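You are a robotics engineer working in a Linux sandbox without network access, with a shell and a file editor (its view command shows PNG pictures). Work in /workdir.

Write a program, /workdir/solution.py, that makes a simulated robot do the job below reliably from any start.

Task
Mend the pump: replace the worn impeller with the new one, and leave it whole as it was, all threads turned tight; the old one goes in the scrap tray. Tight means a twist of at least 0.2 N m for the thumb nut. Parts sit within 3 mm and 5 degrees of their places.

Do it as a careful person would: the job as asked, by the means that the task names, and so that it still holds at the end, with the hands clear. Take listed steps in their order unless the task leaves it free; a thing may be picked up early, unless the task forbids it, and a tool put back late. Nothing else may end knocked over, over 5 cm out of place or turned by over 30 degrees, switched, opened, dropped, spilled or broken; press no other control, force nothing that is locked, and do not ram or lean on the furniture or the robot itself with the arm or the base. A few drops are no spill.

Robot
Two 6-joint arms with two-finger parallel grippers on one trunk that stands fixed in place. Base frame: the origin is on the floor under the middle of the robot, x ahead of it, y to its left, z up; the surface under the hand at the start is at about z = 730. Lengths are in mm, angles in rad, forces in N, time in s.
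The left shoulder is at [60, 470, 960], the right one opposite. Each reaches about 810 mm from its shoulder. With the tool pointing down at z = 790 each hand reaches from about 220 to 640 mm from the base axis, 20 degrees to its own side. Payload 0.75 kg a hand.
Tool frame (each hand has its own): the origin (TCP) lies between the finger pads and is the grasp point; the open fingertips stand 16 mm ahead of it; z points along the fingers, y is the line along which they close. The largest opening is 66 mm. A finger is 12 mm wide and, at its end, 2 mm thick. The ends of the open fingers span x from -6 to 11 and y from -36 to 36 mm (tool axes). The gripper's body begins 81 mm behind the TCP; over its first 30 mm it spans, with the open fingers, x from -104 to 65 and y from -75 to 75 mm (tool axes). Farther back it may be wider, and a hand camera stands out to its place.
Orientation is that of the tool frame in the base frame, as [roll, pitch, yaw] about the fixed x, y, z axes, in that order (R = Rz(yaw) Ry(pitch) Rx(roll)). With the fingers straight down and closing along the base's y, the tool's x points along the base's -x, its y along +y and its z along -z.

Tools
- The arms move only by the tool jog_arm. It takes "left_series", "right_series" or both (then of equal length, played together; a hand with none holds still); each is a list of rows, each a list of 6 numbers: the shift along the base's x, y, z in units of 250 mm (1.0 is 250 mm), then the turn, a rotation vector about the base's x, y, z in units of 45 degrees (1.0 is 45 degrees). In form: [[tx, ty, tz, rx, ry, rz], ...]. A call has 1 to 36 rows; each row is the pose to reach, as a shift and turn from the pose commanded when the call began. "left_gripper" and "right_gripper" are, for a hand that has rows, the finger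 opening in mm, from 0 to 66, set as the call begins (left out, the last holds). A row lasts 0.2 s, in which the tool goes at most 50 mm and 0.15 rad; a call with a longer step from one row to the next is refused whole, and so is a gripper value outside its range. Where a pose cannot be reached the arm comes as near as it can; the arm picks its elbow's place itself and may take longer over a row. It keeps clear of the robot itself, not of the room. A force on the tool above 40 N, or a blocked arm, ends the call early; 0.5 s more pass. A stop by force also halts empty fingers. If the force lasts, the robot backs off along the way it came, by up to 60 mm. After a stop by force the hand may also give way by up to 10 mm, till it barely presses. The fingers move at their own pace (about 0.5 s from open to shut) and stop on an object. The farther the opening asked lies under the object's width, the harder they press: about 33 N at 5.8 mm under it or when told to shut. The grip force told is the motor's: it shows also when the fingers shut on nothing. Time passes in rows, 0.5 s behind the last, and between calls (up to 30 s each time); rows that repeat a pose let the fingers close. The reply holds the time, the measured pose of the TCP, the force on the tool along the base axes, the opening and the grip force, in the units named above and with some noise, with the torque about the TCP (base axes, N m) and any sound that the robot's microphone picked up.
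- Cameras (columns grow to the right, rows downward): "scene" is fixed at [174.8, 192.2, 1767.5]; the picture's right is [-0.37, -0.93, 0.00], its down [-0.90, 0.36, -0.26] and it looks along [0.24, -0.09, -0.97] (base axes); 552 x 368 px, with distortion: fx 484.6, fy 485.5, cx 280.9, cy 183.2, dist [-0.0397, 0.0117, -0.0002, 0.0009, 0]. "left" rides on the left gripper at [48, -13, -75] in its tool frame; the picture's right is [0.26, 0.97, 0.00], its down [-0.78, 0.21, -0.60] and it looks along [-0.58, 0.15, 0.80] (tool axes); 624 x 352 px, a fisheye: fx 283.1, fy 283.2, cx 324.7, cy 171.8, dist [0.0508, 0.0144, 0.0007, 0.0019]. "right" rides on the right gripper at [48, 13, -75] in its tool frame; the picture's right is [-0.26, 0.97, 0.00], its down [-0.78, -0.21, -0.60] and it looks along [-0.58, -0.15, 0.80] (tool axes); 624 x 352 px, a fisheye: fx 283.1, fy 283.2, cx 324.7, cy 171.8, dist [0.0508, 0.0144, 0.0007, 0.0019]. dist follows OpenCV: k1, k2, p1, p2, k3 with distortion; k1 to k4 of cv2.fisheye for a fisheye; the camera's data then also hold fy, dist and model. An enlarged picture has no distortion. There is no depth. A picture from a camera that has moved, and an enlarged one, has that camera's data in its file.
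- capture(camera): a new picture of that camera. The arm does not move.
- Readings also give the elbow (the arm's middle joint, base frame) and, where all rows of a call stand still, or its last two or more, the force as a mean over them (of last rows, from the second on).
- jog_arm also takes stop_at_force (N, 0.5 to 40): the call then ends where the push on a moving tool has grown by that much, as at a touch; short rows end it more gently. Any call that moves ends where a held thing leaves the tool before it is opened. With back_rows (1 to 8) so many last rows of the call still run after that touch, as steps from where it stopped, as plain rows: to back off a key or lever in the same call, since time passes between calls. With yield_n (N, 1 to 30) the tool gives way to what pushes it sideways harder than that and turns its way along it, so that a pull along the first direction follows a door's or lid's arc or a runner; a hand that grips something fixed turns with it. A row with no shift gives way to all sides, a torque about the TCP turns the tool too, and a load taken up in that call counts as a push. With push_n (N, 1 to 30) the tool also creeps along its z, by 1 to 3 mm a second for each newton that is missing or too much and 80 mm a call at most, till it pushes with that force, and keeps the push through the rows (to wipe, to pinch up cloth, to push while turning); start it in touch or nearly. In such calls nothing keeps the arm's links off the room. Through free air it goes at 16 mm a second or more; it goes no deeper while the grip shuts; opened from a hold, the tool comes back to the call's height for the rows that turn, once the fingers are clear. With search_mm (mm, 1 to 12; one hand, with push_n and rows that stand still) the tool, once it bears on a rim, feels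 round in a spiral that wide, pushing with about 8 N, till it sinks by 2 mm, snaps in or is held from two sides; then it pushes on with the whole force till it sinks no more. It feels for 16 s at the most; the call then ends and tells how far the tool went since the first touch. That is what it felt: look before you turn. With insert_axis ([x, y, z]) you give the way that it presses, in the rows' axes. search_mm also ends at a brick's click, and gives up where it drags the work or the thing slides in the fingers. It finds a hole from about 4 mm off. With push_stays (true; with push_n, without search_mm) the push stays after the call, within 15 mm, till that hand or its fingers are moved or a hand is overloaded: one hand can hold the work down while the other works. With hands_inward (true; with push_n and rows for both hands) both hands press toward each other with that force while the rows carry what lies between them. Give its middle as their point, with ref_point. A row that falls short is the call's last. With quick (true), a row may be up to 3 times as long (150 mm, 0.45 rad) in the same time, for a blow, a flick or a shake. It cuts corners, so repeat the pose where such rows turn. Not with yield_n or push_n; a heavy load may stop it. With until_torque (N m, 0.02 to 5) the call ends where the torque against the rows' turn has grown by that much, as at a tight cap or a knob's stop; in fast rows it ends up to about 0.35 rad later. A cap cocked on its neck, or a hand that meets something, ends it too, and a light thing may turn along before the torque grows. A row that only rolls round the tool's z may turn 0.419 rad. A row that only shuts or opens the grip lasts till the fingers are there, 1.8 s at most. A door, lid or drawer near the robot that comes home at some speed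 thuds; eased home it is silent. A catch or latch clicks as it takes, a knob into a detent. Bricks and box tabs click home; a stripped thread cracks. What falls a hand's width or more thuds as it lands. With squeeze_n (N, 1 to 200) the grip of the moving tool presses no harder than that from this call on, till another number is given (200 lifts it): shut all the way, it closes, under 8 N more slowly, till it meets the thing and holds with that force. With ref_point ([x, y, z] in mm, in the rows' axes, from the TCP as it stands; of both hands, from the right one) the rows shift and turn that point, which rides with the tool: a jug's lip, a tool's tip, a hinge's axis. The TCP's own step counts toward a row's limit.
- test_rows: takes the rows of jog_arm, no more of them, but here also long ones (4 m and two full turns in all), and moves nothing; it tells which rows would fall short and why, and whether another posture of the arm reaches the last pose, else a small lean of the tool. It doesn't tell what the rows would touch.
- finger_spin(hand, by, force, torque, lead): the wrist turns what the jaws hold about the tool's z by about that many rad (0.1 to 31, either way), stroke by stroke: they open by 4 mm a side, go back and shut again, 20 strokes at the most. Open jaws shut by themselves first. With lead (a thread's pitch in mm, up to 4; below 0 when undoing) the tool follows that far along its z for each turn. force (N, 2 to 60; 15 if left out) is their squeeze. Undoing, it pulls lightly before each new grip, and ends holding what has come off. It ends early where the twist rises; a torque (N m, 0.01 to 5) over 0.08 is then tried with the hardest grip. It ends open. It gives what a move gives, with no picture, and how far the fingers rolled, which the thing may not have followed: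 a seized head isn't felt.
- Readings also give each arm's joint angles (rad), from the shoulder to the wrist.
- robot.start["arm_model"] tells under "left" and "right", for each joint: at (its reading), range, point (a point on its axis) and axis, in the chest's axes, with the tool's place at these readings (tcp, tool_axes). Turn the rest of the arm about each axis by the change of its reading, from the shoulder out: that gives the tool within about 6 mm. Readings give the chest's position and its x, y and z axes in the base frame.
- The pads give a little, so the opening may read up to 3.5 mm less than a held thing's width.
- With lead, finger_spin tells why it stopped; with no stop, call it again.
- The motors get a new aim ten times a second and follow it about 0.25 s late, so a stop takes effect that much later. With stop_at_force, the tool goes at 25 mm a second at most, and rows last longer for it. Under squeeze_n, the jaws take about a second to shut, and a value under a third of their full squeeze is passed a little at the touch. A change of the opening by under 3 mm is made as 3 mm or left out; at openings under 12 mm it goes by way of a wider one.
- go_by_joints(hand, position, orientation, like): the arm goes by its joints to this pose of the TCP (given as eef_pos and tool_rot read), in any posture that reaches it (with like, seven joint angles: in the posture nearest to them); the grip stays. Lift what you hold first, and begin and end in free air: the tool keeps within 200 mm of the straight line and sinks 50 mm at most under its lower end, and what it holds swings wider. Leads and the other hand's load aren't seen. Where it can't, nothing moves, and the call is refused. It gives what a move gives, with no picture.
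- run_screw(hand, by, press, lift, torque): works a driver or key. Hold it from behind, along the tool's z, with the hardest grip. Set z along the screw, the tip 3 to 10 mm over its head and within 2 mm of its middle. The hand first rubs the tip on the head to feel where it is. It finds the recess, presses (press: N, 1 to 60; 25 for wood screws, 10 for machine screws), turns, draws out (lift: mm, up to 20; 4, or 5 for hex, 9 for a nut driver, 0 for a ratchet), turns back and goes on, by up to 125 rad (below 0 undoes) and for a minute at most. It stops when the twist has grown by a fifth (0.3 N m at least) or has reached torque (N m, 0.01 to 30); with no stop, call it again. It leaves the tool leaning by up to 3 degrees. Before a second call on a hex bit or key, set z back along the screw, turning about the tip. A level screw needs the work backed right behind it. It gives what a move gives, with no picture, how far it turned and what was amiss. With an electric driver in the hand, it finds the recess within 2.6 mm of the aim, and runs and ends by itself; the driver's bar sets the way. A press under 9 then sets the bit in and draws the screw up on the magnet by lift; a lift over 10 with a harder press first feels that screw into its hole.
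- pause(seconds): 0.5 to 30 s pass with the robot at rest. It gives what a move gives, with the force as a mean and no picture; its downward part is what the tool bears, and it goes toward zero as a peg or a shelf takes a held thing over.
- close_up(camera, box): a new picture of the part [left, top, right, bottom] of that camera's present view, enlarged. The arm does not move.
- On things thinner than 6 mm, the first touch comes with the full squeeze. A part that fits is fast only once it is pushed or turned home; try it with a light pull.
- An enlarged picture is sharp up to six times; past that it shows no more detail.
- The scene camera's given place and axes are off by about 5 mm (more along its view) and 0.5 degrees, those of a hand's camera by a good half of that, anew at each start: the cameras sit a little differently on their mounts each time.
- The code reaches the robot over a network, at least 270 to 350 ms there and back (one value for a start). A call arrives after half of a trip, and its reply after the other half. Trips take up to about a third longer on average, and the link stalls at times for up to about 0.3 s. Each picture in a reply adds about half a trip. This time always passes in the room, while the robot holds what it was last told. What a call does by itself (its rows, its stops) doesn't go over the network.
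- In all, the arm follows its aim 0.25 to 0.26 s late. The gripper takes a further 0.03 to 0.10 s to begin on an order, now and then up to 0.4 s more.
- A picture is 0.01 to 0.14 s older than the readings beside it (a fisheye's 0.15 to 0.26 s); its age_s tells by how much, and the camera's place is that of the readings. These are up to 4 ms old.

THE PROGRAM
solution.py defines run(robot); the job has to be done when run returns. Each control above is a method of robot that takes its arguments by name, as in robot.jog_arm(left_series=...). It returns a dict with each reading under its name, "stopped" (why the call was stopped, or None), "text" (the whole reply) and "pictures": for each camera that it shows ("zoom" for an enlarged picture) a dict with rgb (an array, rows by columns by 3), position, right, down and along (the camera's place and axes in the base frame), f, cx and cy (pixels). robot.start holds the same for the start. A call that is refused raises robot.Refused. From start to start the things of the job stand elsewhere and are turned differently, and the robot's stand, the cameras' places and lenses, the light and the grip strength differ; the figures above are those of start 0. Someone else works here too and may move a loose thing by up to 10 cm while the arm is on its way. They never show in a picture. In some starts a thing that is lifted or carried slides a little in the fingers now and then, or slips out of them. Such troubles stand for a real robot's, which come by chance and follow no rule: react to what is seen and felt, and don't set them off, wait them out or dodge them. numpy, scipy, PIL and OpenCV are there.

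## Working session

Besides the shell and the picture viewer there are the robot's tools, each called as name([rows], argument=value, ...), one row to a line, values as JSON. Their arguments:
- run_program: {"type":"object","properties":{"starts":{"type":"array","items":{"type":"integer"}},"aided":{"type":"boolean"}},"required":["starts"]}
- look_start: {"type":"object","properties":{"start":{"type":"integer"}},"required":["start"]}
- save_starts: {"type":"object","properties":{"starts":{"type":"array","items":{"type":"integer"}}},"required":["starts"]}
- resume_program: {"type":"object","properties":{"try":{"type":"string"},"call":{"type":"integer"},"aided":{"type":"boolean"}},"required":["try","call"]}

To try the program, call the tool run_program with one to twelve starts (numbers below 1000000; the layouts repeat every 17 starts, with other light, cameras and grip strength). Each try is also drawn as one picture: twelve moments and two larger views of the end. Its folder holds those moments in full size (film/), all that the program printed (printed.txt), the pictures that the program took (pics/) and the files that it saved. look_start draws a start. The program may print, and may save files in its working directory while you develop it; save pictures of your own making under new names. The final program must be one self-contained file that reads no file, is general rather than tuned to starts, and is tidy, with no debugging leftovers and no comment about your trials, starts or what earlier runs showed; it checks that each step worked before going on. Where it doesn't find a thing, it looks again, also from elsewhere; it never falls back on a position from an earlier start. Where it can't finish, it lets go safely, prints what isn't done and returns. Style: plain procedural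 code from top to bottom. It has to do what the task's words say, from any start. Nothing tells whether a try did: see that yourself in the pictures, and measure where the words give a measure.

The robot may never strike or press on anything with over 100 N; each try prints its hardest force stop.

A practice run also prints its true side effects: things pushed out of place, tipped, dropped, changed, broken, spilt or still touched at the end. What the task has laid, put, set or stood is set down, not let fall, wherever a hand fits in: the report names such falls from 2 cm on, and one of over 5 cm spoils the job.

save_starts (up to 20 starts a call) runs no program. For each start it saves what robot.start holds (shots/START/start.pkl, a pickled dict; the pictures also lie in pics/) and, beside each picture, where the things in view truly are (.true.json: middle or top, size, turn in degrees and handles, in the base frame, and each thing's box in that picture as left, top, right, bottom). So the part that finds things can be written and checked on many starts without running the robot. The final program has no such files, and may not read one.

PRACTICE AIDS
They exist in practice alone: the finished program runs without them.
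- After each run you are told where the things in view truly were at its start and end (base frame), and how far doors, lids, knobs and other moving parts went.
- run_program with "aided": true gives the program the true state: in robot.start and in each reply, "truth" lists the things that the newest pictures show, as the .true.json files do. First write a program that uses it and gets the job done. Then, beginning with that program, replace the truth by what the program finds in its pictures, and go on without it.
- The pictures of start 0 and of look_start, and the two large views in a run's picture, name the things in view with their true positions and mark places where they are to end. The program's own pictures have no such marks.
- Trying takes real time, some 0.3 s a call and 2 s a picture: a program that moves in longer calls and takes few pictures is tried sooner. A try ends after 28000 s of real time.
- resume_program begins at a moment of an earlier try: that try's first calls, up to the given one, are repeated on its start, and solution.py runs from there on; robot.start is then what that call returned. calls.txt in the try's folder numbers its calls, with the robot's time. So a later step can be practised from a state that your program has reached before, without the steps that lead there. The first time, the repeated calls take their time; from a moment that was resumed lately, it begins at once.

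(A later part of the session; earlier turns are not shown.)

```bash
cd /workdir && ls && wc -l src/*.py && cat src/p1*.py src/p2*.py
```

```text
dev
dev2
pics
runs
shots
solution.py
src
src_old1
src_old2
src_old3
src_old4
src_old5
src_old6
start0
v.png
v2.png
   87 src/p1_geometry.py
   89 src/p2_solids.py
  185 src/p3_things.py
  176 src/p4_vision.py
  235 src/p5_arms.py
  260 src/p6_looking.py
  379 src/p7_handling.py
  146 src/p8_job.py
 1557 total
"""Mends the coolant pump: opens it, swaps the impeller, and builds it up again.

Lengths are in mm and angles in rad. A pose is a 4 x 4 matrix. Things are found by fitting
the edges of simple solid models to the pictures; the same fits calibrate each arm.
"""
from types import SimpleNamespace as Record

import cv2
import numpy as np
from scipy.optimize import least_squares
from scipy.spatial import ConvexHull, cKDTree

UP = np.array([0.0, 0.0, 1.0])


def altered(record, **changes):
    return Record(**{**vars(record), **changes})


# ---------------------------------------------------------------- poses

def rotation(vector):
    return cv2.Rodrigues(np.array(vector, float))[0]


def rotation_vector(matrix):
    skew = np.array([matrix[2, 1] - matrix[1, 2], matrix[0, 2] - matrix[2, 0], matrix[1, 0] - matrix[0, 1]]) / 2
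    return skew if np.trace(matrix) > 2.9999 else cv2.Rodrigues(np.array(matrix))[0].ravel()


def make_pose(position=(0, 0, 0), axes=np.eye(3)):
    pose = np.eye(4)
    pose[:3, :3], pose[:3, 3] = axes, position
    return pose


def upright(position, heading=0.0):
    return make_pose(position, rotation(heading * UP))


def heading_of(pose):
    return np.arctan2(pose[1, 0] - pose[0, 1], pose[0, 0] + pose[1, 1])


def tilt_of(pose):
    return np.arccos(min(pose[2, 2], 1.0))


def inverse(pose):
    return make_pose(-pose[:3, 3] @ pose[:3, :3], pose[:3, :3].T)


def carried(pose, points):
    return np.asarray(points, float) @ pose[:3, :3].T + pose[:3, 3]


def nudged(pose, change):
    """The pose shifted by change[:3] and turned about its own origin by change[3:]."""
    return make_pose(pose[:3, 3] + change[:3], rotation(change[3:]) @ pose[:3, :3])


def raised(pose, height):
    return make_pose(pose[:3, 3] + height * UP, pose[:3, :3])


def difference(goal, pose):
    """The change that nudges pose into goal."""
    return np.r_[goal[:3, 3] - pose[:3, 3], rotation_vector(goal[:3, :3] @ pose[:3, :3].T)]


def length(vectors):
    return np.linalg.norm(vectors, axis=-1)


def unit(vectors):
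    return vectors / (length(vectors)[..., None] + 1e-12)


def wrapped(angle):
    return (angle + np.pi) % (2 * np.pi) - np.pi


def circle(radius, count, first=0.0):
    angles = first + np.arange(count) * 2 * np.pi / count
    return radius * np.c_[np.cos(angles), np.sin(angles)]


# ---------------------------------------------------------------- solids and rays

def tube(radius, low, high, colour, hole=0.0, at=(0, 0), edges=True, shade=0.6):
    """An upright tube or disc; shade says how bright its flank looks beside its top."""
    return Record(planes=None, radius=radius, low=low, high=high, hole=hole, at=np.array(at, float),
                  colour=colour, edges=edges, shade=shade)


def hull(points, colour=None):
    """A convex solid. One without a colour only hides what lies behind it."""
    planes = np.unique(ConvexHull(points).equations.round(5), axis=0)
    return Record(planes=planes, colour=colour, edges=False, shade=0.6)


def box(x, y, z, colour=None, edges=True):
    solid = hull([(a, b, c) for a in x for b in y for c in z], colour)
    solid.corners = np.array([(x[0], y[0]), (x[1], y[0]), (x[1], y[1]), (x[0], y[1])], float)
    solid.low, solid.high, solid.edges = z[0], z[1], edges and colour is not None
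    return solid


def first_hit(solid, eye, rays):
    """How far each ray goes till it meets the solid, and whether it meets a level face."""
    with np.errstate(all="ignore"):
        if solid.planes is not None:
            slope = rays @ solid.planes[:, :3].T
            reach = -(solid.planes[:, :3] @ eye + solid.planes[:, 3]) / slope
            entries = np.where(slope < 0, reach, -np.inf)
            enter, leave = entries.max(1), np.where(slope >= 0, reach, np.inf).min(1)
            level = np.abs(solid.planes[entries.argmax(1), 2]) > 0.9
        else:
            offset = eye[:2] - solid.at
            square, along = (rays[:, :2] ** 2).sum(1), rays[:, :2] @ offset
            outer, inner = (np.sqrt(along ** 2 - square * (offset @ offset - radius ** 2))
                            for radius in (solid.radius, solid.hole))
            faces = np.array([solid.low - eye[2], solid.high - eye[2]])[:, None] / rays[:, 2]
            enter = np.maximum(faces.min(0), (-along - outer) / square)
            leave = np.minimum(faces.max(0), (-along + outer) / square)
            enter = np.where(np.abs(enter * square + along) < inner, (-along + inner) / square, enter)
            level = enter == faces.min(0)
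        return np.where((enter < leave) & (enter > 0), enter, np.inf), level


def cast(things, eye, rays):
    """The distance and the expected colour along each ray; NaN where the colour is unknown."""
    nearest, colours = np.full(len(rays), np.inf), np.full((len(rays), 3), np.nan)
    for thing in things:
        local_eye, local_rays = carried(inverse(thing.pose), eye), rays @ thing.pose[:3, :3]
        for solid in thing.solids:
            distance, level = first_hit(solid, local_eye, local_rays)
            closer = distance < nearest
            nearest[closer] = distance[closer]
            colours[closer] = np.outer(np.where(level[closer], 1.0, solid.shade), solid.colour or [np.nan] * 3)
    return nearest, colours


def line_points(start, end, count):
    """Rows of a point on the line and the line's direction."""
    start, end = np.array(start, float), np.array(end, float)
    points = start + np.outer((np.arange(count) + 0.5) / count, end - start)
    return np.c_[points, np.tile(unit(end - start), (count, 1))]


def outline(solids, eye):
    """Rows of point and direction on all edges of the solids, and on their flanks as seen from the eye."""
    rows = []
    for solid in (solid for solid in solids if solid.edges):
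        if solid.planes is not None:
            for start, end in zip(solid.corners, np.roll(solid.corners, -1, 0)):
                count = int(np.clip(length(end - start) / 3, 2, 30))
                rows += [line_points([*start, z], [*end, z], count) for z in (solid.low, solid.high)]
            continue
        rims = [(solid.radius, solid.high), (solid.hole, solid.high)]
        if solid.high - solid.low > 0.5:
            rims += [(solid.radius, solid.low), (solid.hole, solid.low)]
        for radius, z in rims:
            if radius:
                ring = circle(1, 4 if radius < 2.5 else 20 if radius < 7 else 40 if radius < 22 else 72)
                level = np.ones(len(ring))
                rows.append(np.c_[solid.at + radius * ring, z * level, -ring[:, 1], ring[:, 0], 0 * level])
        view = eye[:2] - solid.at
        if length(view) > 1.05 * solid.radius and solid.high - solid.low > 5:
            for side in (1, -1):
                angle = np.arctan2(view[1], view[0]) + side * np.arccos(solid.radius / length(view))
                flank = solid.at + circle(solid.radius, 1, angle)[0]
                rows.append(line_points([*flank, solid.low], [*flank, solid.high], 6))
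    return np.vstack(rows)
```

```bash
cd /workdir && cat src/p3*.py src/p4*.py
```

```text
# ---------------------------------------------------------------- the things of the job

WOOD, GREEN, BRASS, GREY = (205, 175, 125), (45, 85, 68), (215, 160, 45), (180, 178, 180)
DARK, STEEL, MESH, RED = (55, 53, 55), (225, 222, 218), (150, 148, 142), (165, 40, 38)
BROWN, SHADED_BRASS, BLUE = (105, 68, 45), (120, 88, 28), (88, 108, 135)
DULL_STEEL, SHADED_STEEL = (135, 130, 130), (95, 93, 93)
TABLE_TOP, BOARD_TOP = 730.0, 742.0
BOARD_ENDS = np.array([(-180, 140), (-400, 400)])
STUD_SPACING = 66.0
STUD_TOP = 120.0
SHAFT_TOP = 108.0
NUT_TIGHT, NUT_FREE = 108.0, 114.0


def make_thing(name, solids, radius, face, headings=1, shiny=False):
    """A thing's origin is the middle of its foot, and face the height of what shows most from above.

    headings says at how many turns, within half a circle, it has to be looked for.
    """
    return Record(name=name, solids=solids, radius=radius, face=face, headings=headings, shiny=shiny,
                  pose=None, seat=None, seated=False, heavy=False)


def make_part(thing, seat, entry, width, pinch, seated=True, heavy=False):
    """A part of the pump: its foot meets its guide at the height entry; it is gripped at the height pinch."""
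    return altered(thing, seat=make_pose(seat), seated=seated, entry=entry, width=width, pinch=pinch, heavy=heavy)


def has_ears(thing):
    return thing.seat is not None and thing.headings > 1


def make_pump():
    solids = [box((-59.6, 59.6), (-79.5, 79.5), (0, 8.3), GREEN), tube(50, 8, 75, GREEN, edges=False),
              tube(55.8, 74, 98, GREEN, 46.2), tube(46.2, 74, 76, SHADED_STEEL, edges=False),
              tube(4, 76, SHAFT_TOP - 0.8, DULL_STEEL, edges=False, shade=0.9),
              tube(3.2, SHAFT_TOP - 0.1, SHAFT_TOP, STEEL),
              box((-68, -30), (-27, 27), (18, 62)), box((30, 82), (-44, -16), (74, 102)),
              box((55, 65), (-245, -235), (0, 16))]
    for side in (1, -1):
        solids += [box((-12, 12), (side * 50, side * 78), (84, 98), GREEN, False),
                   tube(3, 98, STUD_TOP - 0.8, DULL_STEEL, at=(0, side * STUD_SPACING), shade=0.9),
                   tube(2.1, STUD_TOP - 0.1, STUD_TOP, STEEL, at=(0, side * STUD_SPACING))]
        for end in (1, -1):
            solids += [tube(4.7, 8.3, 11.8, STEEL, at=(end * 48, side * 68)),
                       box((end * 43, end * 68), (side * 80.5, side * 88), (0, 12)),
                       box((end * 60.5, end * 68), (side * 62, side * 88), (0, 12))]
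    return make_thing("pump", solids, 75, 110, 8)


def make_impeller(name, colour, seated):
    solids = [tube(40, 0, 3, colour, 4.5), tube(10, 5, 22, colour, 4.5)]
    return make_part(make_thing(name, solids, 44, 5), (0, 0, 78), SHAFT_TOP, 20, 18.5, seated, heavy=True)


def make_cap():
    solids = [tube(9.05, 0, 12, STEEL), tube(7, 13.9, 14, STEEL)]
    return make_part(make_thing("hub cap", solids, 12, 12, shiny=True), (0, 0, 100), SHAFT_TOP, 18, 8)


def make_cover():
    solids = [tube(55.9, 0, 5.8, GREY, 15.1), tube(21.8, 5.8, 24, GREY, 15.1)]
    for side in (1, -1):
        solids += [box((-10.9, 10.9), (side * 53, side * 77.8), (0, 5.8), GREY)]
    return make_part(make_thing("cover", solids, 62, 6, 12), (0, 0, 98), STUD_TOP, 44, 16, heavy=True)


def make_strainer():
    solids = [tube(26.9, 4, 32.7, DARK), tube(25.6, 4, 34, DARK, edges=False),
              box((-10.9, 10.9), (-77.8, 77.8), (0, 4), DARK)]
    for spot in [(0, 0), *circle(7, 6, np.radians(30)), *circle(13.5, 12), *circle(20, 18, np.radians(10))]:
        solids.append(tube(2.04, 34, 34.1, MESH, at=spot))
    return make_part(make_thing("strainer", solids, 58, 20, 12), (0, 0, 104), STUD_TOP, 54, 20)


def make_nut(name, side):
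    solids = [tube(12.75, 6.6, 15.5, BRASS, shade=0.9), tube(7, 0, 7, BRASS, edges=False),
              tube(3.4, 15.5, 16, SHADED_BRASS)]
    return make_part(make_thing(name, solids, 15, 16), (0, side * STUD_SPACING, NUT_TIGHT), STUD_TOP, 26, 11.5)


def make_tray():
    solids = [box((-58, 58), (-53, 53), (0, 4), RED, False)]
    for side in (1, -1):
        for x, y in (((-57, 57), (side * 56, side * 60)), ((side * 61, side * 65), (-52, 52))):
            solids += [box(x, y, (23, 25), RED), box(np.multiply(x, 0.95), np.multiply(y, 0.95), (0, 23), RED)]
    for solid in solids:
        solid.shade = 0.9
    return make_thing("scrap tray", solids, 75, 20, 8)


def make_fingers(width):
    solids = []
    for side in (1, -1):
        corners = [(-4, -1, 18), (11, -1, 18), (-4, 4, 18), (11, 4, 18), (-32, 4, -70), (28, 4, -70),
                   (-32, 36, -50), (28, 36, -50), (-32, 50, -80), (40, 50, -80), (40, 50, -45)]
        solids.append(hull([(x, side * (width / 2 + y), z) for x, y, z in corners]))
    return make_thing("fingers", solids, 0, 0)


def finger_edges(view, fingers, others):
    """The outline of the wide open fingers, which stand dark against what is behind them."""
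    lines = [((9.1, 35.86, 14), (17.1, 53.06, -26), 14), ((-1.8, 33.15, 14), (-17.25, 37.45, -29), 14),
             ((7.15, 33, 16), (0.45, 33, 16), 8)]
    rows = np.vstack([line_points(np.multiply(start, side), np.multiply(end, side), count)
                      for side in ((1, 1, 1), (1, -1, 1)) for start, end, count in lines])
    inside = np.c_[np.full(len(rows), 3), 37 * np.sign(rows[:, 1]), np.zeros(len(rows))]
    pixels, ahead, inside = (project(view, carried(fingers.pose, points))
                             for points in (rows[:, :3], rows[:, :3] + 0.1 * rows[:, 3:], inside))
    normals = unit(ahead - pixels) @ [[0, -1], [1, 0]]
    normals *= np.sign(((pixels - inside) * normals).sum(1))[:, None]
    return Record(points=rows[:, :3], normals=normals, steps=np.tile([1.0, 0, 0], (len(rows), 1)))


def make_ground(pump_pose):
    """The table and the board round the pump; while the pump's place is unknown, board everywhere."""
    wide, low = (-2000, 2000), TABLE_TOP - BOARD_TOP
    if pump_pose is None:
        return Record(solids=[box(wide, wide, (low - 1, low), WOOD, False)], pose=upright(BOARD_TOP * UP))
    return Record(solids=[box(wide, wide, (low - 1, low), BLUE, False), box(*BOARD_ENDS, (low, 0), WOOD, False)],
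                  pose=pump_pose)


def ground_level(bench, thing, position):
    """The height at which the thing would stand at this position."""
    if bench.pump.pose is None or thing.name == "pump":
        return BOARD_TOP
    place = carried(inverse(bench.pump.pose), position)[:2]
    return TABLE_TOP if length(place - np.clip(place, *BOARD_ENDS.T)) > 0.7 * thing.radius else BOARD_TOP


def make_bench(robot):
    """The arms and all things of the job, as they are before it."""
    bench = Record(robot=robot, left=make_arm(robot, "left"), right=make_arm(robot, "right"), ground=make_ground(None),
                   pump=make_pump(), tray=make_tray(), cap=make_cap(), cover=make_cover(), strainer=make_strainer(),
                   worn=make_impeller("worn impeller", BROWN, True), new=make_impeller("new impeller", BRASS, False),
                   nuts=[make_nut("right thumb nut", -1), make_nut("left thumb nut", 1)])
    bench.arm, bench.missing = bench.left, None
    bench.parts = [bench.worn, bench.new, bench.cap, bench.cover, bench.strainer, *bench.nuts]
    return bench


def shifted_solid(solid, offset):
    moved = altered(solid, low=solid.low + offset[2], high=solid.high + offset[2])
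    if solid.planes is None:
        moved.at = solid.at + offset[:2]
    else:
        moved.corners = solid.corners + offset[:2]
        moved.planes = np.c_[solid.planes[:, :3], solid.planes[:, 3] - solid.planes[:, :3] @ offset]
    return moved


def assembly(bench, but=None):
    """The pump with the parts that now sit on it, as one thing."""
    solids = bench.pump.solids + [shifted_solid(solid, part.seat[:3, 3]) for part in bench.parts
                                  if part.seated and part is not but for solid in part.solids]
    return altered(bench.pump, solids=solids)


def others(bench, thing):
    """All things with a known place but this one."""
    loose = [other for other in [bench.tray, *bench.parts] if not other.seated]
    whole = [] if thing.name == "pump" else [assembly(bench, thing)]
    return [other for other in whole + loose if other.pose is not None and other.name != thing.name]


def put_pump(bench, pose):
    bench.pump.pose, bench.ground = pose, make_ground(pose)
    for part in bench.parts:
        if part.seated:
            part.pose = pose @ part.seat


def top_points(thing):
    """Points round the top of each of the thing's solids."""
    rows = []
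    for solid in thing.solids:
        if solid.planes is None:
            ring = solid.at + circle(solid.radius, 2 + int(solid.radius / 2))
        else:
            ring = np.linspace(solid.corners, np.roll(solid.corners, 1, 0), 8, endpoint=False).reshape(-1, 2)
        rows.append(np.c_[ring, np.full(len(ring), solid.high)])
    return carried(thing.pose, np.vstack(rows))


# ---------------------------------------------------------------- pictures

TONE_MIX = np.array([[0.33, 0.33, 0.33], [0.9, 0, -0.9], [-0.75, 1.5, -0.75]])


def tone(colours):
    """Brightness and two hues, on a scale on which differences hardly depend on the light."""
    return np.log(colours + 20.0) @ TONE_MIX.T


def given_pose(picture):
    left, _, right = np.linalg.svd(np.array([picture["right"], picture["down"], picture["along"]]).T)
    return make_pose(picture["position"], left @ right)


def make_view(picture, pose, hiding=()):
    """A picture with its lens, the camera's pose and the things known to stand in the way."""
    grain = 1 if picture.get("model") else 2
    image = cv2.GaussianBlur(picture["rgb"].astype(np.float32), (0, 0), 0.7 * grain)
    return Record(image=image, grain=grain, pose=pose, hiding=list(hiding), model=picture.get("model"),
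                  focal=np.array([picture["f"], picture.get("fy", picture["f"])]),
                  middle=np.array([picture["cx"], picture["cy"]]), lens=np.array(picture.get("dist", [0.0] * 5)))


def project(view, points):
    local = carried(inverse(view.pose), points)
    if view.model == "fisheye":
        angle = np.arctan2(length(local[..., :2]), local[..., 2])
        flat = unit(local[..., :2]) * (angle * np.polyval([*view.lens[::-1], 1], angle ** 2))[..., None]
    else:
        flat = local[..., :2] / np.maximum(local[..., 2:], 1.0)
        square = np.minimum((flat ** 2).sum(-1, keepdims=True), 1.0)
        flat = flat * (1 + square * (view.lens[0] + square * view.lens[1]))
    return flat * view.focal + view.middle


def in_picture(view, pixels, margin=4):
    return ((pixels > margin) & (pixels < np.array(view.image.shape[1::-1]) - 1 - margin)).all(-1)


def sample(image, pixels):
    return cv2.remap(image, pixels.astype(np.float32), None, cv2.INTER_LINEAR, borderMode=cv2.BORDER_REPLICATE)


def visible_edges(view, thing, others):
    """The thing's edge points that should show, each with its normal in the picture and its step in tone."""
    eye = view.pose[:3, 3]
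    rows = outline(thing.solids, carried(inverse(thing.pose), eye))
    points, directions = carried(thing.pose, rows[:, :3]), rows[:, 3:] @ thing.pose[:3, :3].T
    pixels = project(view, points)
    normals = unit(project(view, points + 0.1 * directions) - pixels) @ [[0, -1], [1, 0]]
    aside = unit(np.cross(points - eye, directions))
    aside *= np.sign(((project(view, points + 0.1 * aside) - pixels) * normals).sum(1))[:, None]
    aside *= (1.5 * view.grain / view.focal[0] * length(points - eye))[:, None]
    rays = unit(np.vstack([points, points - aside, points + aside]) - eye)
    distance, colours = cast([thing, *others, *view.hiding], eye, rays)
    _, before, after = np.split(tone(colours), 3)
    keep = (in_picture(view, pixels) & (distance[:len(points)] > length(points - eye) - 3)
            & (length(np.cross(unit(points - eye), directions)) > 0.2))
    if not thing.shiny:
        keep &= length(after - before) > 0.3
    steps = np.nan_to_num(after - before) * (not thing.shiny)
    return Record(points=rows[keep, :3], normals=normals[keep], steps=steps[keep])


def likeness(seen, expected):
    """From 0 to 1: how well steps in tone agree with the expected ones. Where zero is expected, any step does."""
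    along = np.clip((seen * unit(expected)).sum(-1), 0, None)
    agreement = along ** 2 / (length(seen) + 1e-6) / (0.5 * length(expected) + 1e-6)
    return np.tanh(np.where(length(expected) > 0, agreement, length(seen) / 0.15))


def match_edges(view, pixels, edges, reach):
    """For each edge point the likeliest edge in the picture along its normal, and the trust in it."""
    offsets = np.arange(-reach - 2, reach + 2.01, 0.5)
    profile = sample(view.image, pixels[:, None] + view.grain * offsets[:, None] * edges.normals[:, None])
    tones = tone(profile)
    slope = length(profile[:, 4:-2] - profile[:, 2:-4])
    before, here, after = slope[:, :-2], slope[:, 1:-1], slope[:, 2:]
    offsets = offsets[4:-4]
    score = (likeness(tones[:, 7:-1] - tones[:, 1:-7], edges.steps[:, None])
             * ((here >= before) & (here > after)) * np.exp(-0.5 * (offsets / reach) ** 2))
    fine = offsets + 0.25 * np.clip((before - after) / np.minimum(before - 2 * here + after, -1e-6), -1, 1)
    best = np.arange(len(pixels)), score.argmax(1)
    return pixels + view.grain * fine[best][:, None] * edges.normals, np.where(score[best] > 0.15, score[best], 0)


def best_shift(view, pixels, edges, reach):
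    """The shift of the whole outline in the picture at which it fits best."""
    span = view.grain * np.arange(-reach, reach + 0.01, 1.5)
    shifts = np.stack(np.meshgrid(span, span), -1).reshape(-1, 2)
    few = slice(None, None, len(pixels) // 300 + 1)
    before, after = (tone(sample(view.image, (pixels + side * view.grain * edges.normals)[few, None] + shifts))
                     for side in (-2, 2))
    return shifts[likeness(after - before, edges.steps[few, None]).mean(0).argmax()]


def best_heading(view, thing, others):
    """The thing's pose, turned about its own axis to where most of its edges are found."""
    def merit(pose):
        edges = visible_edges(view, altered(thing, pose=pose), others)
        if len(edges.points) < 12:
            return -np.inf
        return (match_edges(view, project(view, carried(pose, edges.points)), edges, 2)[1] - 0.3).sum()

    return max((thing.pose @ upright([0, 0, 0], turn) for turn in 0.035 * np.arange(-45, 45)), key=merit)


def fit(view, thing, others, spread, reach=12, find_edges=visible_edges):
    """Fits the thing's pose to the view; spread says how far each of its six numbers may be off.

    Gives the pose, its covariance, and the count and share of the expected edge points that were found.
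    """
    change, prior = np.zeros(6), np.diag(np.array(spread, float) ** -2)
    trial = altered(thing)
    for stage, window in enumerate((6, 4, 2.5, 2) if reach else (3, 2)):
        edges = find_edges(view, trial, others)
        if len(edges.points) < 12:
            return Record(pose=thing.pose, share=0.0, count=0, expected=0)
        pixels = project(view, carried(trial.pose, edges.points))
        if reach and stage == 0:
            pixels += best_shift(view, pixels, edges, reach)
        targets, trust = match_edges(view, pixels, edges, window)

        def misses(guess):
            shown = project(view, carried(nudged(thing.pose, guess), edges.points))
            return ((shown - targets) * edges.normals).sum(1) / view.grain

        for step in range(8):
            miss = misses(change)
            slopes = np.array([(misses(change + probe) - miss) / probe.max()
                               for probe in np.diag([0.01] * 3 + [1e-4] * 3)])
            scale = max(0.5, 2 * (window + reach * (stage == 0)) * 0.55 ** step)
            weighted = slopes * trust / (1 + (miss / scale) ** 2) ** 2
            information = weighted @ slopes.T + prior
            change = change - np.linalg.solve(information, weighted @ miss + prior @ change)
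        trial.pose = nudged(thing.pose, change)
    play = 0.6 * view.focal[0] / view.grain / length(carried(trial.pose, edges.points) - view.pose[:3, 3])
    found = (trust > 0) & (np.abs(misses(change)) < np.clip(play, 1, 1.6))
    return Record(pose=trial.pose, covariance=np.linalg.inv(information), share=found.mean(), count=found.sum(),
                  expected=len(found))


def look_alikes(view, thing, ground, radius, headings):
    """Poses within radius of the thing's own where the view has its colours, the likeliest first."""
    eye, centre = view.pose[:3, 3], thing.pose[:3, 3]
    cell, half = thing.radius / 14, 19
    tile = min(radius, 0.2 * length(eye - centre))
    span = half + int(tile / cell) + 1
    steps = np.arange(-span, span + 1) * cell
    grid = np.stack([*np.meshgrid(steps, steps), np.full((len(steps),) * 2, thing.face)], -1)
    inner = slice(span - half, span + half + 1)
    image = cv2.GaussianBlur(view.image, (0, 0), 0.4 * cell * view.focal[0] / length(eye - centre))
    count = int(np.ceil((radius - tile) / (2 * tile)))
    found = []
    for index in np.ndindex(2 * count + 1, 2 * count + 1):
        middle = centre + 2 * tile * np.array([index[0] - count, index[1] - count, 0])
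        pixels, rays = project(view, middle + grid), unit(middle + grid - eye)
        shown = in_picture(view, pixels, 0)
        shown &= np.isinf(cast(view.hiding, eye, rays.reshape(-1, 3))[0]).reshape(shown.shape)
        if shown.sum() < 600:
            continue
        real = tone(sample(image, pixels)).astype(np.float32)
        real[~shown] = np.median(real[shown], 0)
        for heading in headings:
            trial = altered(thing, pose=upright(middle, heading))
            model = tone(cast([trial, ground], eye, rays[inner, inner].reshape(-1, 3))[1])
            model = np.nan_to_num(model - np.nanmean(model, 0)).astype(np.float32)
            model = cv2.GaussianBlur(model.reshape(2 * half + 1, -1, 3), (0, 0), 0.7)
            contrast = cv2.matchTemplate(real, model, cv2.TM_CCOEFF) / ((model ** 2).sum() + 1e-6)
            score = cv2.matchTemplate(real, model, cv2.TM_CCOEFF_NORMED) * np.clip(2 * contrast, 0, 1)
            row, column = np.unravel_index(score.argmax(), score.shape)
            found.append((score.max(), upright(middle + [steps[column + half], steps[row + half], 0], heading)))
    return [pose for score, pose in sorted(found, key=lambda item: -item[0]) if score > 0.3]
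```

```bash
cd /workdir && cat src/p5*.py src/p6*.py
```

```text
# ---------------------------------------------------------------- arms

JOINTS = [0, 1, 3, 4, 5, 6]
WRIST_TO_TCP = 200.0
EASY_REACH, EASY_LADEN_REACH = 590.0, 566.0
FULL_REACH, FULL_LADEN_REACH = 598.0, 580.0


def read_pose(reply, side):
    roll, pitch, yaw = reply[side + "_tool_rot"]
    return make_pose(reply[side + "_eef_pos"], rotation([0, 0, yaw]) @ rotation([0, pitch, 0]) @ rotation([roll, 0, 0]))


def make_arm(robot, side):
    """An arm's model and state. offsets, shift and mount are what calibration finds."""
    model, sign = robot.start["arm_model"][side], 1 if side == "left" else -1
    chest = np.array(robot.start["chest position"])
    left, _, right = np.linalg.svd(np.array(model["tool_axes"]).T)
    tool, camera = read_pose(robot.start, side), given_pose(robot.start["pictures"][side])
    mount = make_pose([48.2, -12.7 * sign, -74.6], tool[:3, :3].T @ camera[:3, :3])
    arm = Record(robot=robot, side=side, sign=sign, zero=np.array(model["at"])[JOINTS],
                 points=np.array(model["point"])[JOINTS] + chest, axes=unit(np.array(model["axis"])[JOINTS]),
                 home=make_pose(model["tcp"] + chest, left @ right), given_mount=mount, mount=mount,
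                 camera_shift=camera[:3, 3] - (tool @ mount)[:3, 3], offsets=np.zeros(6), shift=np.zeros(3),
                 trim=np.zeros(6), lens=robot.start["pictures"][side], calibrated=False, held=None, grasp=None,
                 heard="")
    take_readings(arm, robot.start)
    arm.aim = arm.joints
    return arm


def forward(arm, joints):
    """The tool's pose at these joint angles, and its change with each of them."""
    pose, axes, points = np.eye(4), [], []
    for axis, point, angle in zip(arm.axes, arm.points, joints - arm.zero):
        axes.append(pose[:3, :3] @ axis)
        points.append(carried(pose, point))
        turn = rotation(axis * angle)
        pose = pose @ make_pose(point - turn @ point, turn)
    pose = pose @ arm.home
    return pose, np.c_[np.cross(axes, pose[:3, 3] - points), axes].T


def backward(arm, pose, joints):
    """The joint angles near the given ones that bring the tool nearest to the pose."""
    weights = np.array([1, 1, 1, 200, 200, 200])
    for _ in range(40):
        reached, slopes = forward(arm, joints)
        slopes = slopes * weights[:, None]
        step = np.linalg.solve(slopes.T @ slopes + np.eye(6), slopes.T @ (difference(pose, reached) * weights))
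        joints = joints + step * min(1.0, 0.3 / (np.abs(step).max() + 1e-12))
        if np.abs(step).max() < 1e-5:
            break
    return joints


def tool_pose(arm, joints=None):
    """Where the tool truly is at these joint readings, or at the present ones."""
    return make_pose(arm.shift) @ forward(arm, (arm.joints if joints is None else joints) + arm.offsets)[0]


def bearing(arm, position):
    away = position - arm.points[1] - arm.shift
    return np.arctan2(away[1], away[0])


def joints_for(arm, pose, near=None):
    """The joint readings at which the tool truly has the pose."""
    if near is None:
        outward = bearing(arm, pose[:3, 3])
        roll = wrapped(np.arctan2(-pose[1, 0], -pose[0, 0]) - outward)
        near = np.array([-arm.sign * outward, 0.4, 1.2, 0, 1.5, arm.sign * roll])
    return backward(arm, make_pose(-arm.shift) @ pose, near + arm.offsets) - arm.offsets


def hand_pose(position, heading, lean=0.0):
    """The tool pointing down, with the camera looking along heading and the fingers leant that way."""
    return make_pose(position, rotation(heading * UP) @ rotation([0, -lean, 0]) @ np.diag([-1.0, 1, -1]))


def needed_lean(arm, pose, reach):
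    """How far the tool has to lean outward about its TCP for the wrist to be within reach."""
    for lean in np.arange(0, 0.7, 0.005):
        if length(carried(leant(arm, pose, lean), -WRIST_TO_TCP * UP) - arm.shift - arm.points[1]) <= reach:
            break
    return lean


def leant(arm, pose, lean):
    outward = bearing(arm, pose[:3, 3])
    return nudged(pose, lean * np.array([0, 0, 0, np.sin(outward), -np.cos(outward), 0]))


def take_readings(arm, reply):
    side = arm.side
    arm.joints = backward(arm, read_pose(reply, side), np.array(reply[side + "_joint angles"])[JOINTS])
    arm.force, arm.torque = np.array(reply[side + "_ft_force"]), np.array(reply[side + "_torque"])
    arm.width, arm.squeeze = reply[side + "_grip_width"], reply[side + "_grip_force"]
    arm.heard += reply.get("heard") or ""
    if arm.held:
        arm.held.pose = tool_pose(arm) @ arm.grasp


def holds(arm, part):
    return abs(arm.width + 1.0 - part.width) < 3 and arm.squeeze > 10


def is_laden(arm):
    return arm.held is not None and arm.held.heavy


def lead(arm, joints, way=0.0):
    """How far the aim has to lie from the joints to bear their sag and to move them the given way."""
    reach = length((forward(arm, joints)[0][:3, 3] - arm.points[1])[:2])
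    sag = np.array([0, -0.051 * reach, -6.5, 0, 0, 0]) + is_laden(arm) * np.array([0, -0.009 * reach, -2, 0, 0, 0])
    friction = np.array([2.3, 8 + 0.027 * reach, 5.5, 2.3, 4.5, 2.5])
    return arm.trim + (sag + way * friction) / 1000


def anchor(arm):
    """Sets the robot's aim to a known pose, at which the arm stays where it is."""
    arm.aim = arm.joints + lead(arm, arm.joints)
    pose = forward(arm, arm.aim)[0]
    angles = [np.arctan2(pose[2, 1], pose[2, 2]), -np.arcsin(pose[2, 0]), np.arctan2(pose[1, 0], pose[0, 0])]
    try:
        take_readings(arm, arm.robot.go_by_joints(hand=arm.side, position=pose[:3, 3].tolist(),
                                                  orientation=[float(angle) for angle in angles]))
    except arm.robot.Refused:
        arm.aim = arm.joints


def send(arm, changes, aim, opening=None, **options):
    """One call whose rows are these changes of pose, and which ends at the aim. Tells if a torque stopped it."""
    options[arm.side + "_series"] = (np.array(changes) / ([250] * 3 + [np.pi / 4] * 3)).tolist()
    if opening is not None:
        options[arm.side + "_gripper"] = float(np.clip(opening, 0, 66))
    reply = arm.robot.jog_arm(**options)
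    take_readings(arm, reply)
    arm.aim = aim
    stop = reply["stopped"] or ("out of reach" if "out of reach" in reply["text"] else "")
    if stop:
        anchor(arm)
    if arm.held and not holds(arm, arm.held):
        raise RuntimeError("the %s slipped out of the fingers" % arm.held.name)
    if stop and "torque grew" not in stop:
        raise RuntimeError("the %s arm fell short: %s" % (arm.side, stop))
    return bool(stop)


def play(arm, aims, opening=None):
    start, changes, turn = forward(arm, arm.aim)[0], [], np.zeros(3)
    for aim in aims:
        change = difference(forward(arm, aim)[0], start)
        turn = min((change[3:], change[3:] - 2 * np.pi * unit(change[3:])), key=lambda way: length(way - turn))
        changes.append(np.r_[change[:3], turn])
    send(arm, changes, aims[-1], opening)


def follow(arm, path, opening=None):
    """Moves through joint readings, leading each joint by its sag and friction. Tells which way each last went.

    The shoulder of an outstretched arm has little strength to spare, so it is raised only slowly.
    """
    aims, passed, way = [], arm.joints, np.zeros(6)
    for joints in path:
        moving = np.abs(joints - passed) > 0.0004
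        way, passed = np.where(moving, np.sign(joints - passed), way), np.where(moving, joints, passed)
        aims.append(joints + lead(arm, joints, way))
    aims += [aims[-1], passed + lead(arm, passed)]
    rows = [arm.aim]
    for aim in aims:
        step = difference(forward(arm, aim)[0], forward(arm, rows[-1])[0])
        strain = (rows[-1][1] - aim[1]) / 0.02 if aim[2] < 1.0 else 0
        count = int(max(length(step[:3]) / 48, length(step[3:]) / 0.145, strain))
        rows += list(np.linspace(rows[-1], aim, count + 2)[1:])
    for first in range(1, len(rows), 30):
        play(arm, rows[first:first + 30], opening)
    return way


def straight_path(arm, goal, step):
    """Joint readings that take the tool along a straight line to the goal, easing off at the end."""
    start, end = tool_pose(arm)[:3, 3], joints_for(arm, goal)
    turned = np.abs(end - arm.joints)
    rows = max(length(goal[:3, 3] - start) / step, (turned[0] + turned[3] + turned[5]) / 0.13, turned.max() / 0.1)
    rows = int(np.ceil(rows + 1e-6))
    shares = np.arange(1, rows + 1) / rows
    if rows > 1 and step > 10:
        shares = np.r_[0.4 / rows, shares[:-1], 1 - 0.3 / rows, 1]
    path = []
    for share in shares:
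        joints = arm.joints + share * (end - arm.joints)
        pose = make_pose(start + share * (goal[:3, 3] - start), tool_pose(arm, joints)[:3, :3])
        path.append(joints_for(arm, pose, joints))
    return path


def move(arm, goal, step=35.0, opening=None, free=True):
    """Moves the tool straight to the goal by step mm a row. In free air what it misses by trims the aim."""
    lean = needed_lean(arm, goal, FULL_LADEN_REACH if is_laden(arm) else FULL_REACH)
    path = straight_path(arm, leant(arm, goal, lean), step)
    way = follow(arm, path, opening)
    if free:
        arm.trim += 0.2 * np.abs(way) * np.clip(path[-1] - arm.joints, -0.01, 0.01)


def settle(arm, goal, tolerance=0.6):
    """Brings the tool exactly to a goal close by, sparing the shoulder, whose friction is the largest."""
    weights, costs = np.array([1, 1, 0.6, 60, 60, 60]), np.diag([5.0, 200, 20, 5, 5, 5])
    for _ in range(4):
        miss = difference(goal, tool_pose(arm))
        if length(miss[:2]) < tolerance and abs(miss[2]) < 2 * tolerance and length(miss[3:]) < 0.012:
            return
        slopes = forward(arm, arm.joints + arm.offsets)[1] * weights[:, None]
        step = np.linalg.solve(slopes.T @ slopes + costs ** 2, slopes.T @ (miss * weights))
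        if abs(step[1]) < 0.0015:
            slopes[:, 1] = 0
            step = np.linalg.solve(slopes.T @ slopes + costs ** 2, slopes.T @ (miss * weights))
        target = arm.joints + step
        way = follow(arm, [target])
        arm.trim += 0.2 * np.abs(way) * np.clip(target - arm.joints, -0.004, 0.004)


def set_fingers(arm, opening, rows=3):
    send(arm, np.zeros((rows, 6)), arm.aim, opening)


def roll(arm, end, opening=None, step=0.41, **options):
    """Sets the fingers, waits for them, and turns the last joint alone to the angle end, by step a row."""
    angle = end - arm.aim[5]
    axis = forward(arm, arm.aim)[1][3:, 5]
    shares = np.r_[np.zeros(0 if opening is None else 3), np.linspace(0, 1, int(abs(angle) / step) + 2)[1:]]
    return send(arm, np.outer(shares, np.r_[0, 0, 0, angle * axis]), np.r_[arm.aim[:5], end], opening, **options)


# ---------------------------------------------------------------- looking and calibrating

FREE = (40, 40, 40, 0.2, 0.2, 0.2)
STANDING = (20, 20, 0.7, 0.002, 0.002, 0.1)
HALF_HIDDEN = (2, 2, 0.7, 0.002, 0.002, 0.02)
FROM_AFAR = (20, 20, 5, 0.005, 0.005, 0.2)
TIPPED = (20, 20, 8, 0.3, 0.3, 0.2)
IN_HAND = (1.5, 1.5, 1.5, 0.01, 0.01, 0.03)
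SLID = (5, 5, 5, 0.12, 0.12, 0.1)
TRAVEL_HEIGHT = BOARD_TOP + 182


def hand_view(arm, picture):
    """The view of a picture of the arm's camera; its given place also tells the joints' newest readings."""
    tool = make_pose(-arm.camera_shift) @ given_pose(picture) @ inverse(arm.given_mount)
    arm.joints = backward(arm, tool, arm.joints)
    fingers = make_fingers(arm.width)
    fingers.pose = tool_pose(arm)
    if arm.held:
        arm.held.pose = fingers.pose @ arm.grasp
    return make_view(picture, fingers.pose @ arm.mount, [fingers])


def look(arm):
    return hand_view(arm, arm.robot.capture(camera=arm.side)["pictures"][arm.side])


def enlarge(robot, camera, view, thing):
    """An enlarged picture of the thing and of what is round it."""
    middle = carried(thing.pose, thing.face * UP)
    limits = np.array(view.image.shape[1::-1])
    half = view.focal[0] * (1.3 * thing.radius + 28) / length(middle - view.pose[:3, 3])
    size = int(np.clip(2 * half, 70, limits.min()))
    corner = np.clip(project(view, middle) - size / 2, 0, limits - size).astype(int).tolist()
    return robot.close_up(camera=camera, box=corner + [edge + size for edge in corner])["pictures"]["zoom"]


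def look_closely(arm, thing):
    if thing.radius > 30:
        return look(arm)
    lens = make_view(arm.lens, tool_pose(arm) @ arm.mount)
    return hand_view(arm, enlarge(arm.robot, arm.side, lens, thing))


def scene_view(picture):
    return make_view(picture, given_pose(picture))


def best_fit(view, bench, thing, poses, spread, enough=0.7):
    """The best of the fits that begin at these poses. The round body of a part with ears fits at any heading."""
    best, known = Record(pose=thing.pose, share=0.0, count=0, expected=0), [bench.ground, *others(bench, thing)]
    for pose in poses:
        result = fit(view, altered(thing, pose=pose), known, spread)
        if result.share > best.share:
            best = result
        if best.share > enough:
            break
    if has_ears(thing) and spread[5] >= 0.1 and best.share > 0.3:
        turned = altered(thing, pose=best_heading(view, altered(thing, pose=best.pose), known))
        best = max(best, fit(view, turned, known, spread), key=lambda result: 3 * result.count - result.expected)
    return best


def is_found(thing, result):
    enough = 0.75 if thing.shiny else 0.4 if thing.name == "pump" else 0.5
    return result.share > enough and result.count > 25


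def identify(view, bench, thing, spread):
    """Fits a thing that stands about at its pose or, if it is a part, one that lies tipped there."""
    turns = (0, 0.13, -0.13, np.pi / 2) if thing.headings > 1 and spread is FROM_AFAR else (0,)
    poses = [thing.pose @ upright([0, 0, 0], turn) for turn in turns]
    result = best_fit(view, bench, thing, poses, TIPPED if tilt_of(thing.pose) > 0.01 else spread)
    if thing.seat is not None and result.share < (0.85 if thing.shiny else 0.62):
        poses = [nudged(thing.pose, [0, 0, 0, *tilt, 0]) for tilt in [(0, 0), *circle(0.25, 4)]]
        tipped = best_fit(view, bench, thing, poses, TIPPED)
        if tipped.share > result.share + 0.12:
            return tipped
    return result


def note_pose(bench, thing, pose):
    """Notes where the thing is. If it is nearly upright it stands, at the nearer of its two like headings."""
    if tilt_of(pose) < 0.06:
        last = 0.0 if thing.pose is None else heading_of(thing.pose)
        pose = upright(pose[:3, 3], last + wrapped(2 * (heading_of(pose) - last)) / 2)
    if thing.name == "pump":
        put_pump(bench, pose)
    else:
        thing.pose = pose


def sight(arm, bench, thing):
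    """Fits the thing, or the pump if it sits on that, where it is thought to be. Tells whether it is there."""
    thing = assembly(bench) if thing.seated or thing is bench.pump else thing
    result = identify(look_closely(arm, thing), bench, thing, HALF_HIDDEN if arm.held else STANDING)
    if arm.held and result.count < 70:
        return result.expected < 40 or result.share > 0.3
    if is_found(thing, result):
        note_pose(bench, thing, result.pose)
    return is_found(thing, result)


def spot(bench, thing, view, closer_view, centre, radius):
    """Looks in the view for the thing's like within radius of centre, and makes sure in a closer view."""
    on_ground = centre[2] == BOARD_TOP
    known = [other for other in others(bench, thing) if on_ground and other is not bench.tray]
    headings = np.arange(thing.headings) * np.pi / thing.headings
    trial = altered(thing, pose=upright(centre))
    for pose in look_alikes(altered(view, hiding=view.hiding + known), trial, bench.ground, radius, headings)[:3]:
        level = ground_level(bench, thing, pose[:3, 3]) if on_ground else centre[2]
        ray = pose[:3, 3] - view.pose[:3, 3]
        trial.pose = nudged(pose, [*ray * (level - centre[2]) / ray[2], 0, 0, 0])
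        result = identify(closer_view(trial), bench, trial, FROM_AFAR)
        if is_found(thing, result):
            note_pose(bench, thing, raised(result.pose, on_ground * (level - result.pose[2, 3])))
            return True
    return False


def spot_from_afar(bench, thing):
    view = scene_view(bench.robot.capture(camera="scene")["pictures"]["scene"])
    return spot(bench, thing, view, lambda trial: scene_view(enlarge(bench.robot, "scene", view, trial)),
                np.array([430, 50, BOARD_TOP]), 420)


def spot_from_hand(arm, bench, thing, place, turn):
    """Looks for the thing round the place, from above and from the side given by turn."""
    heading = bearing(arm, np.r_[place, 0]) + turn
    lift(arm)
    move(arm, hand_pose([*(place - circle(60, 1, heading)[0]), TRAVEL_HEIGHT + 40], heading),
         opening=None if arm.held else 66)
    levels = [BOARD_TOP]
    if thing.seat is not None and bench.pump.pose is not None and length(place - bench.pump.pose[:2, 3]) < 200:
        levels += [BOARD_TOP + thing.seat[2, 3], BOARD_TOP + thing.entry]
    view = look(arm)
    return any(spot(bench, thing, view, lambda trial: look_closely(arm, trial), np.r_[place, level], 150)
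               for level in levels)


def search(bench, thing):
    """Looks for a thing round its last place, then with the scene camera, then with each hand all over the table."""
    thing = assembly(bench) if thing.seated or thing is bench.pump else thing
    if thing.pose is not None:
        if any(spot_from_hand(bench.arm, bench, thing, thing.pose[:2, 3], turn) for turn in (0, 1.0, -1.0)):
            return
    rest(bench.arm)
    if spot_from_afar(bench, thing):
        return
    swing_arms(bench, 1.0)
    found = spot_from_afar(bench, thing)
    swing_arms(bench, -1.0)
    if found:
        return
    for arm in (bench.left, bench.right):
        found = any(spot_from_hand(arm, bench, thing, np.array([x, arm.sign * y]), 0)
                    for x, y in [(380, 470), (520, 420), (520, 230), (360, 230), (380, 60)])
        rest(arm)
        if found:
            return
    raise RuntimeError("the %s is not to be found" % thing.name)


def lift(arm):
    """Takes the hand straight up to where it clears everything."""
    here = tool_pose(arm)
    if here[2, 3] < TRAVEL_HEIGHT - 8:
        move(arm, raised(here, TRAVEL_HEIGHT - here[2, 3]), 25)


def rest(arm):
    """Takes the hand up and aside, out of the way of the other arm and of the scene camera."""
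    pose = hand_pose(arm.points[1] + [270, arm.sign * 130, 50], arm.sign * 0.45)
    if length(difference(pose, tool_pose(arm))) > 30:
        lift(arm)
        move(arm, pose, 45)


def swing_arms(bench, angle):
    """Turns both resting arms outward about their first joints."""
    for arm in (bench.left, bench.right):
        follow(arm, np.linspace(arm.joints, arm.joints - [angle, 0, 0, 0, 0, 0], 12)[1:])


def solve_calibration(arm, bench, sightings, mount, mount_spread):
    """Finds the joints' offsets, the arm's shift and the camera's mount that explain the sightings of the pump."""
    spread = np.r_[np.full(6, 0.05), np.full(3, 15.0), mount_spread]

    def misses(guess):
        arm.offsets, arm.shift, arm.mount = guess[:6], guess[6:9], nudged(mount, guess[9:])
        rows = [guess / spread]
        for joints, seen, covariance in sightings:
            noise = np.linalg.cholesky(covariance + np.diag([0.2] * 3 + [0.0015] * 3) ** 2)
            miss = difference(tool_pose(arm, joints) @ arm.mount @ seen, bench.pump.pose)
            rows.append(np.linalg.solve(noise, miss))
        return np.concatenate(rows)

    misses(least_squares(misses, np.zeros(15), x_scale=spread, loss="soft_l1", f_scale=2.0).x)


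def sight_pump(view, bench):
    """Fits the pump to a view whose direction may still be off by several degrees."""
    whole, eye = assembly(bench), view.pose[:3, 3]
    result = best_fit(view, bench, whole, [whole.pose], FREE)
    if result.share > 0.7:
        return result
    poses = [whole.pose]
    for pose in look_alikes(view, whole, bench.ground, 60, heading_of(whole.pose) + np.array([0, 0.08, -0.08]))[:4]:
        expected, seen = (unit(place[:3, 3] + whole.face * UP - eye) for place in (whole.pose, pose))
        swing = make_pose(eye, rotation(np.cross(expected, seen))) @ make_pose(-eye)
        poses += [swing @ make_pose(whole.pose[:3, 3], pose[:3, :3]), pose]
    return best_fit(view, bench, whole, poses, FREE)


def stations(arm, bench):
    """Hand poses from which the camera sees the pump in several different ways."""
    centre = bench.pump.pose[:3, 3]
    outward = bearing(arm, centre)
    beyond = length((centre - arm.points[1])[:2]) - 600
    poses = []
    for back, height, turn, lean in [(90, 250, 0, 0.1), (40, 200, 1.3, 0), (40, 200, -1.3, 0), (140, 190, 0, 0.4),
                                     (50, 190, 0.5, 0), (60, 220, -0.5, 0), (100, 230, 0.8, 0.2)]:
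        if beyond > 0:
            back, turn, lean = back + beyond, 0.4 * turn, lean + 0.1 + beyond / 500
        pose = hand_pose(centre + [*circle(-back, 1, outward)[0], height], outward + turn)
        poses.append(leant(arm, pose, lean))
    return poses


def calibrate(arm, bench):
    """Looks at the pump from several poses, and at the fingers, to learn where the hand truly is."""
    sightings, brightest = [], 0
    for pose in stations(arm, bench):
        move(arm, pose, opening=66)
        view = look(arm)
        brightest = np.maximum(brightest, view.image)
        result = sight_pump(view, bench)
        if result.share > 0.55 and result.count > 100:
            sightings.append((arm.joints, inverse(view.pose) @ result.pose, result.covariance))
            solve_calibration(arm, bench, sightings, arm.given_mount, [2.5] * 3 + [0.005] * 3)
        if len(sightings) == 4:
            break
    view.image, view.pose = brightest, arm.given_mount
    fingers = max((fit(view, Record(pose=make_pose(depth * UP)), [], [4] * 3 + [0.005] * 3, 20, finger_edges)
                   for depth in (0, -3, 3, -6, 6)), key=lambda result: result.share)
    if len(sightings) < 2 or fingers.share < 0.75:
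        bench.missing = bench.pump
        raise RuntimeError("the %s hand's camera could not be calibrated" % arm.side)
    solve_calibration(arm, bench, sightings, inverse(fingers.pose) @ arm.given_mount, [0.25] * 3 + [0.003] * 3)
    arm.calibrated = True


def take_over(bench, arm):
    """Gets the other arm out of the way, and this one ready."""
    rest(bench.right if arm is bench.left else bench.left)
    bench.arm = arm
    if not arm.calibrated:
        calibrate(arm, bench)
```

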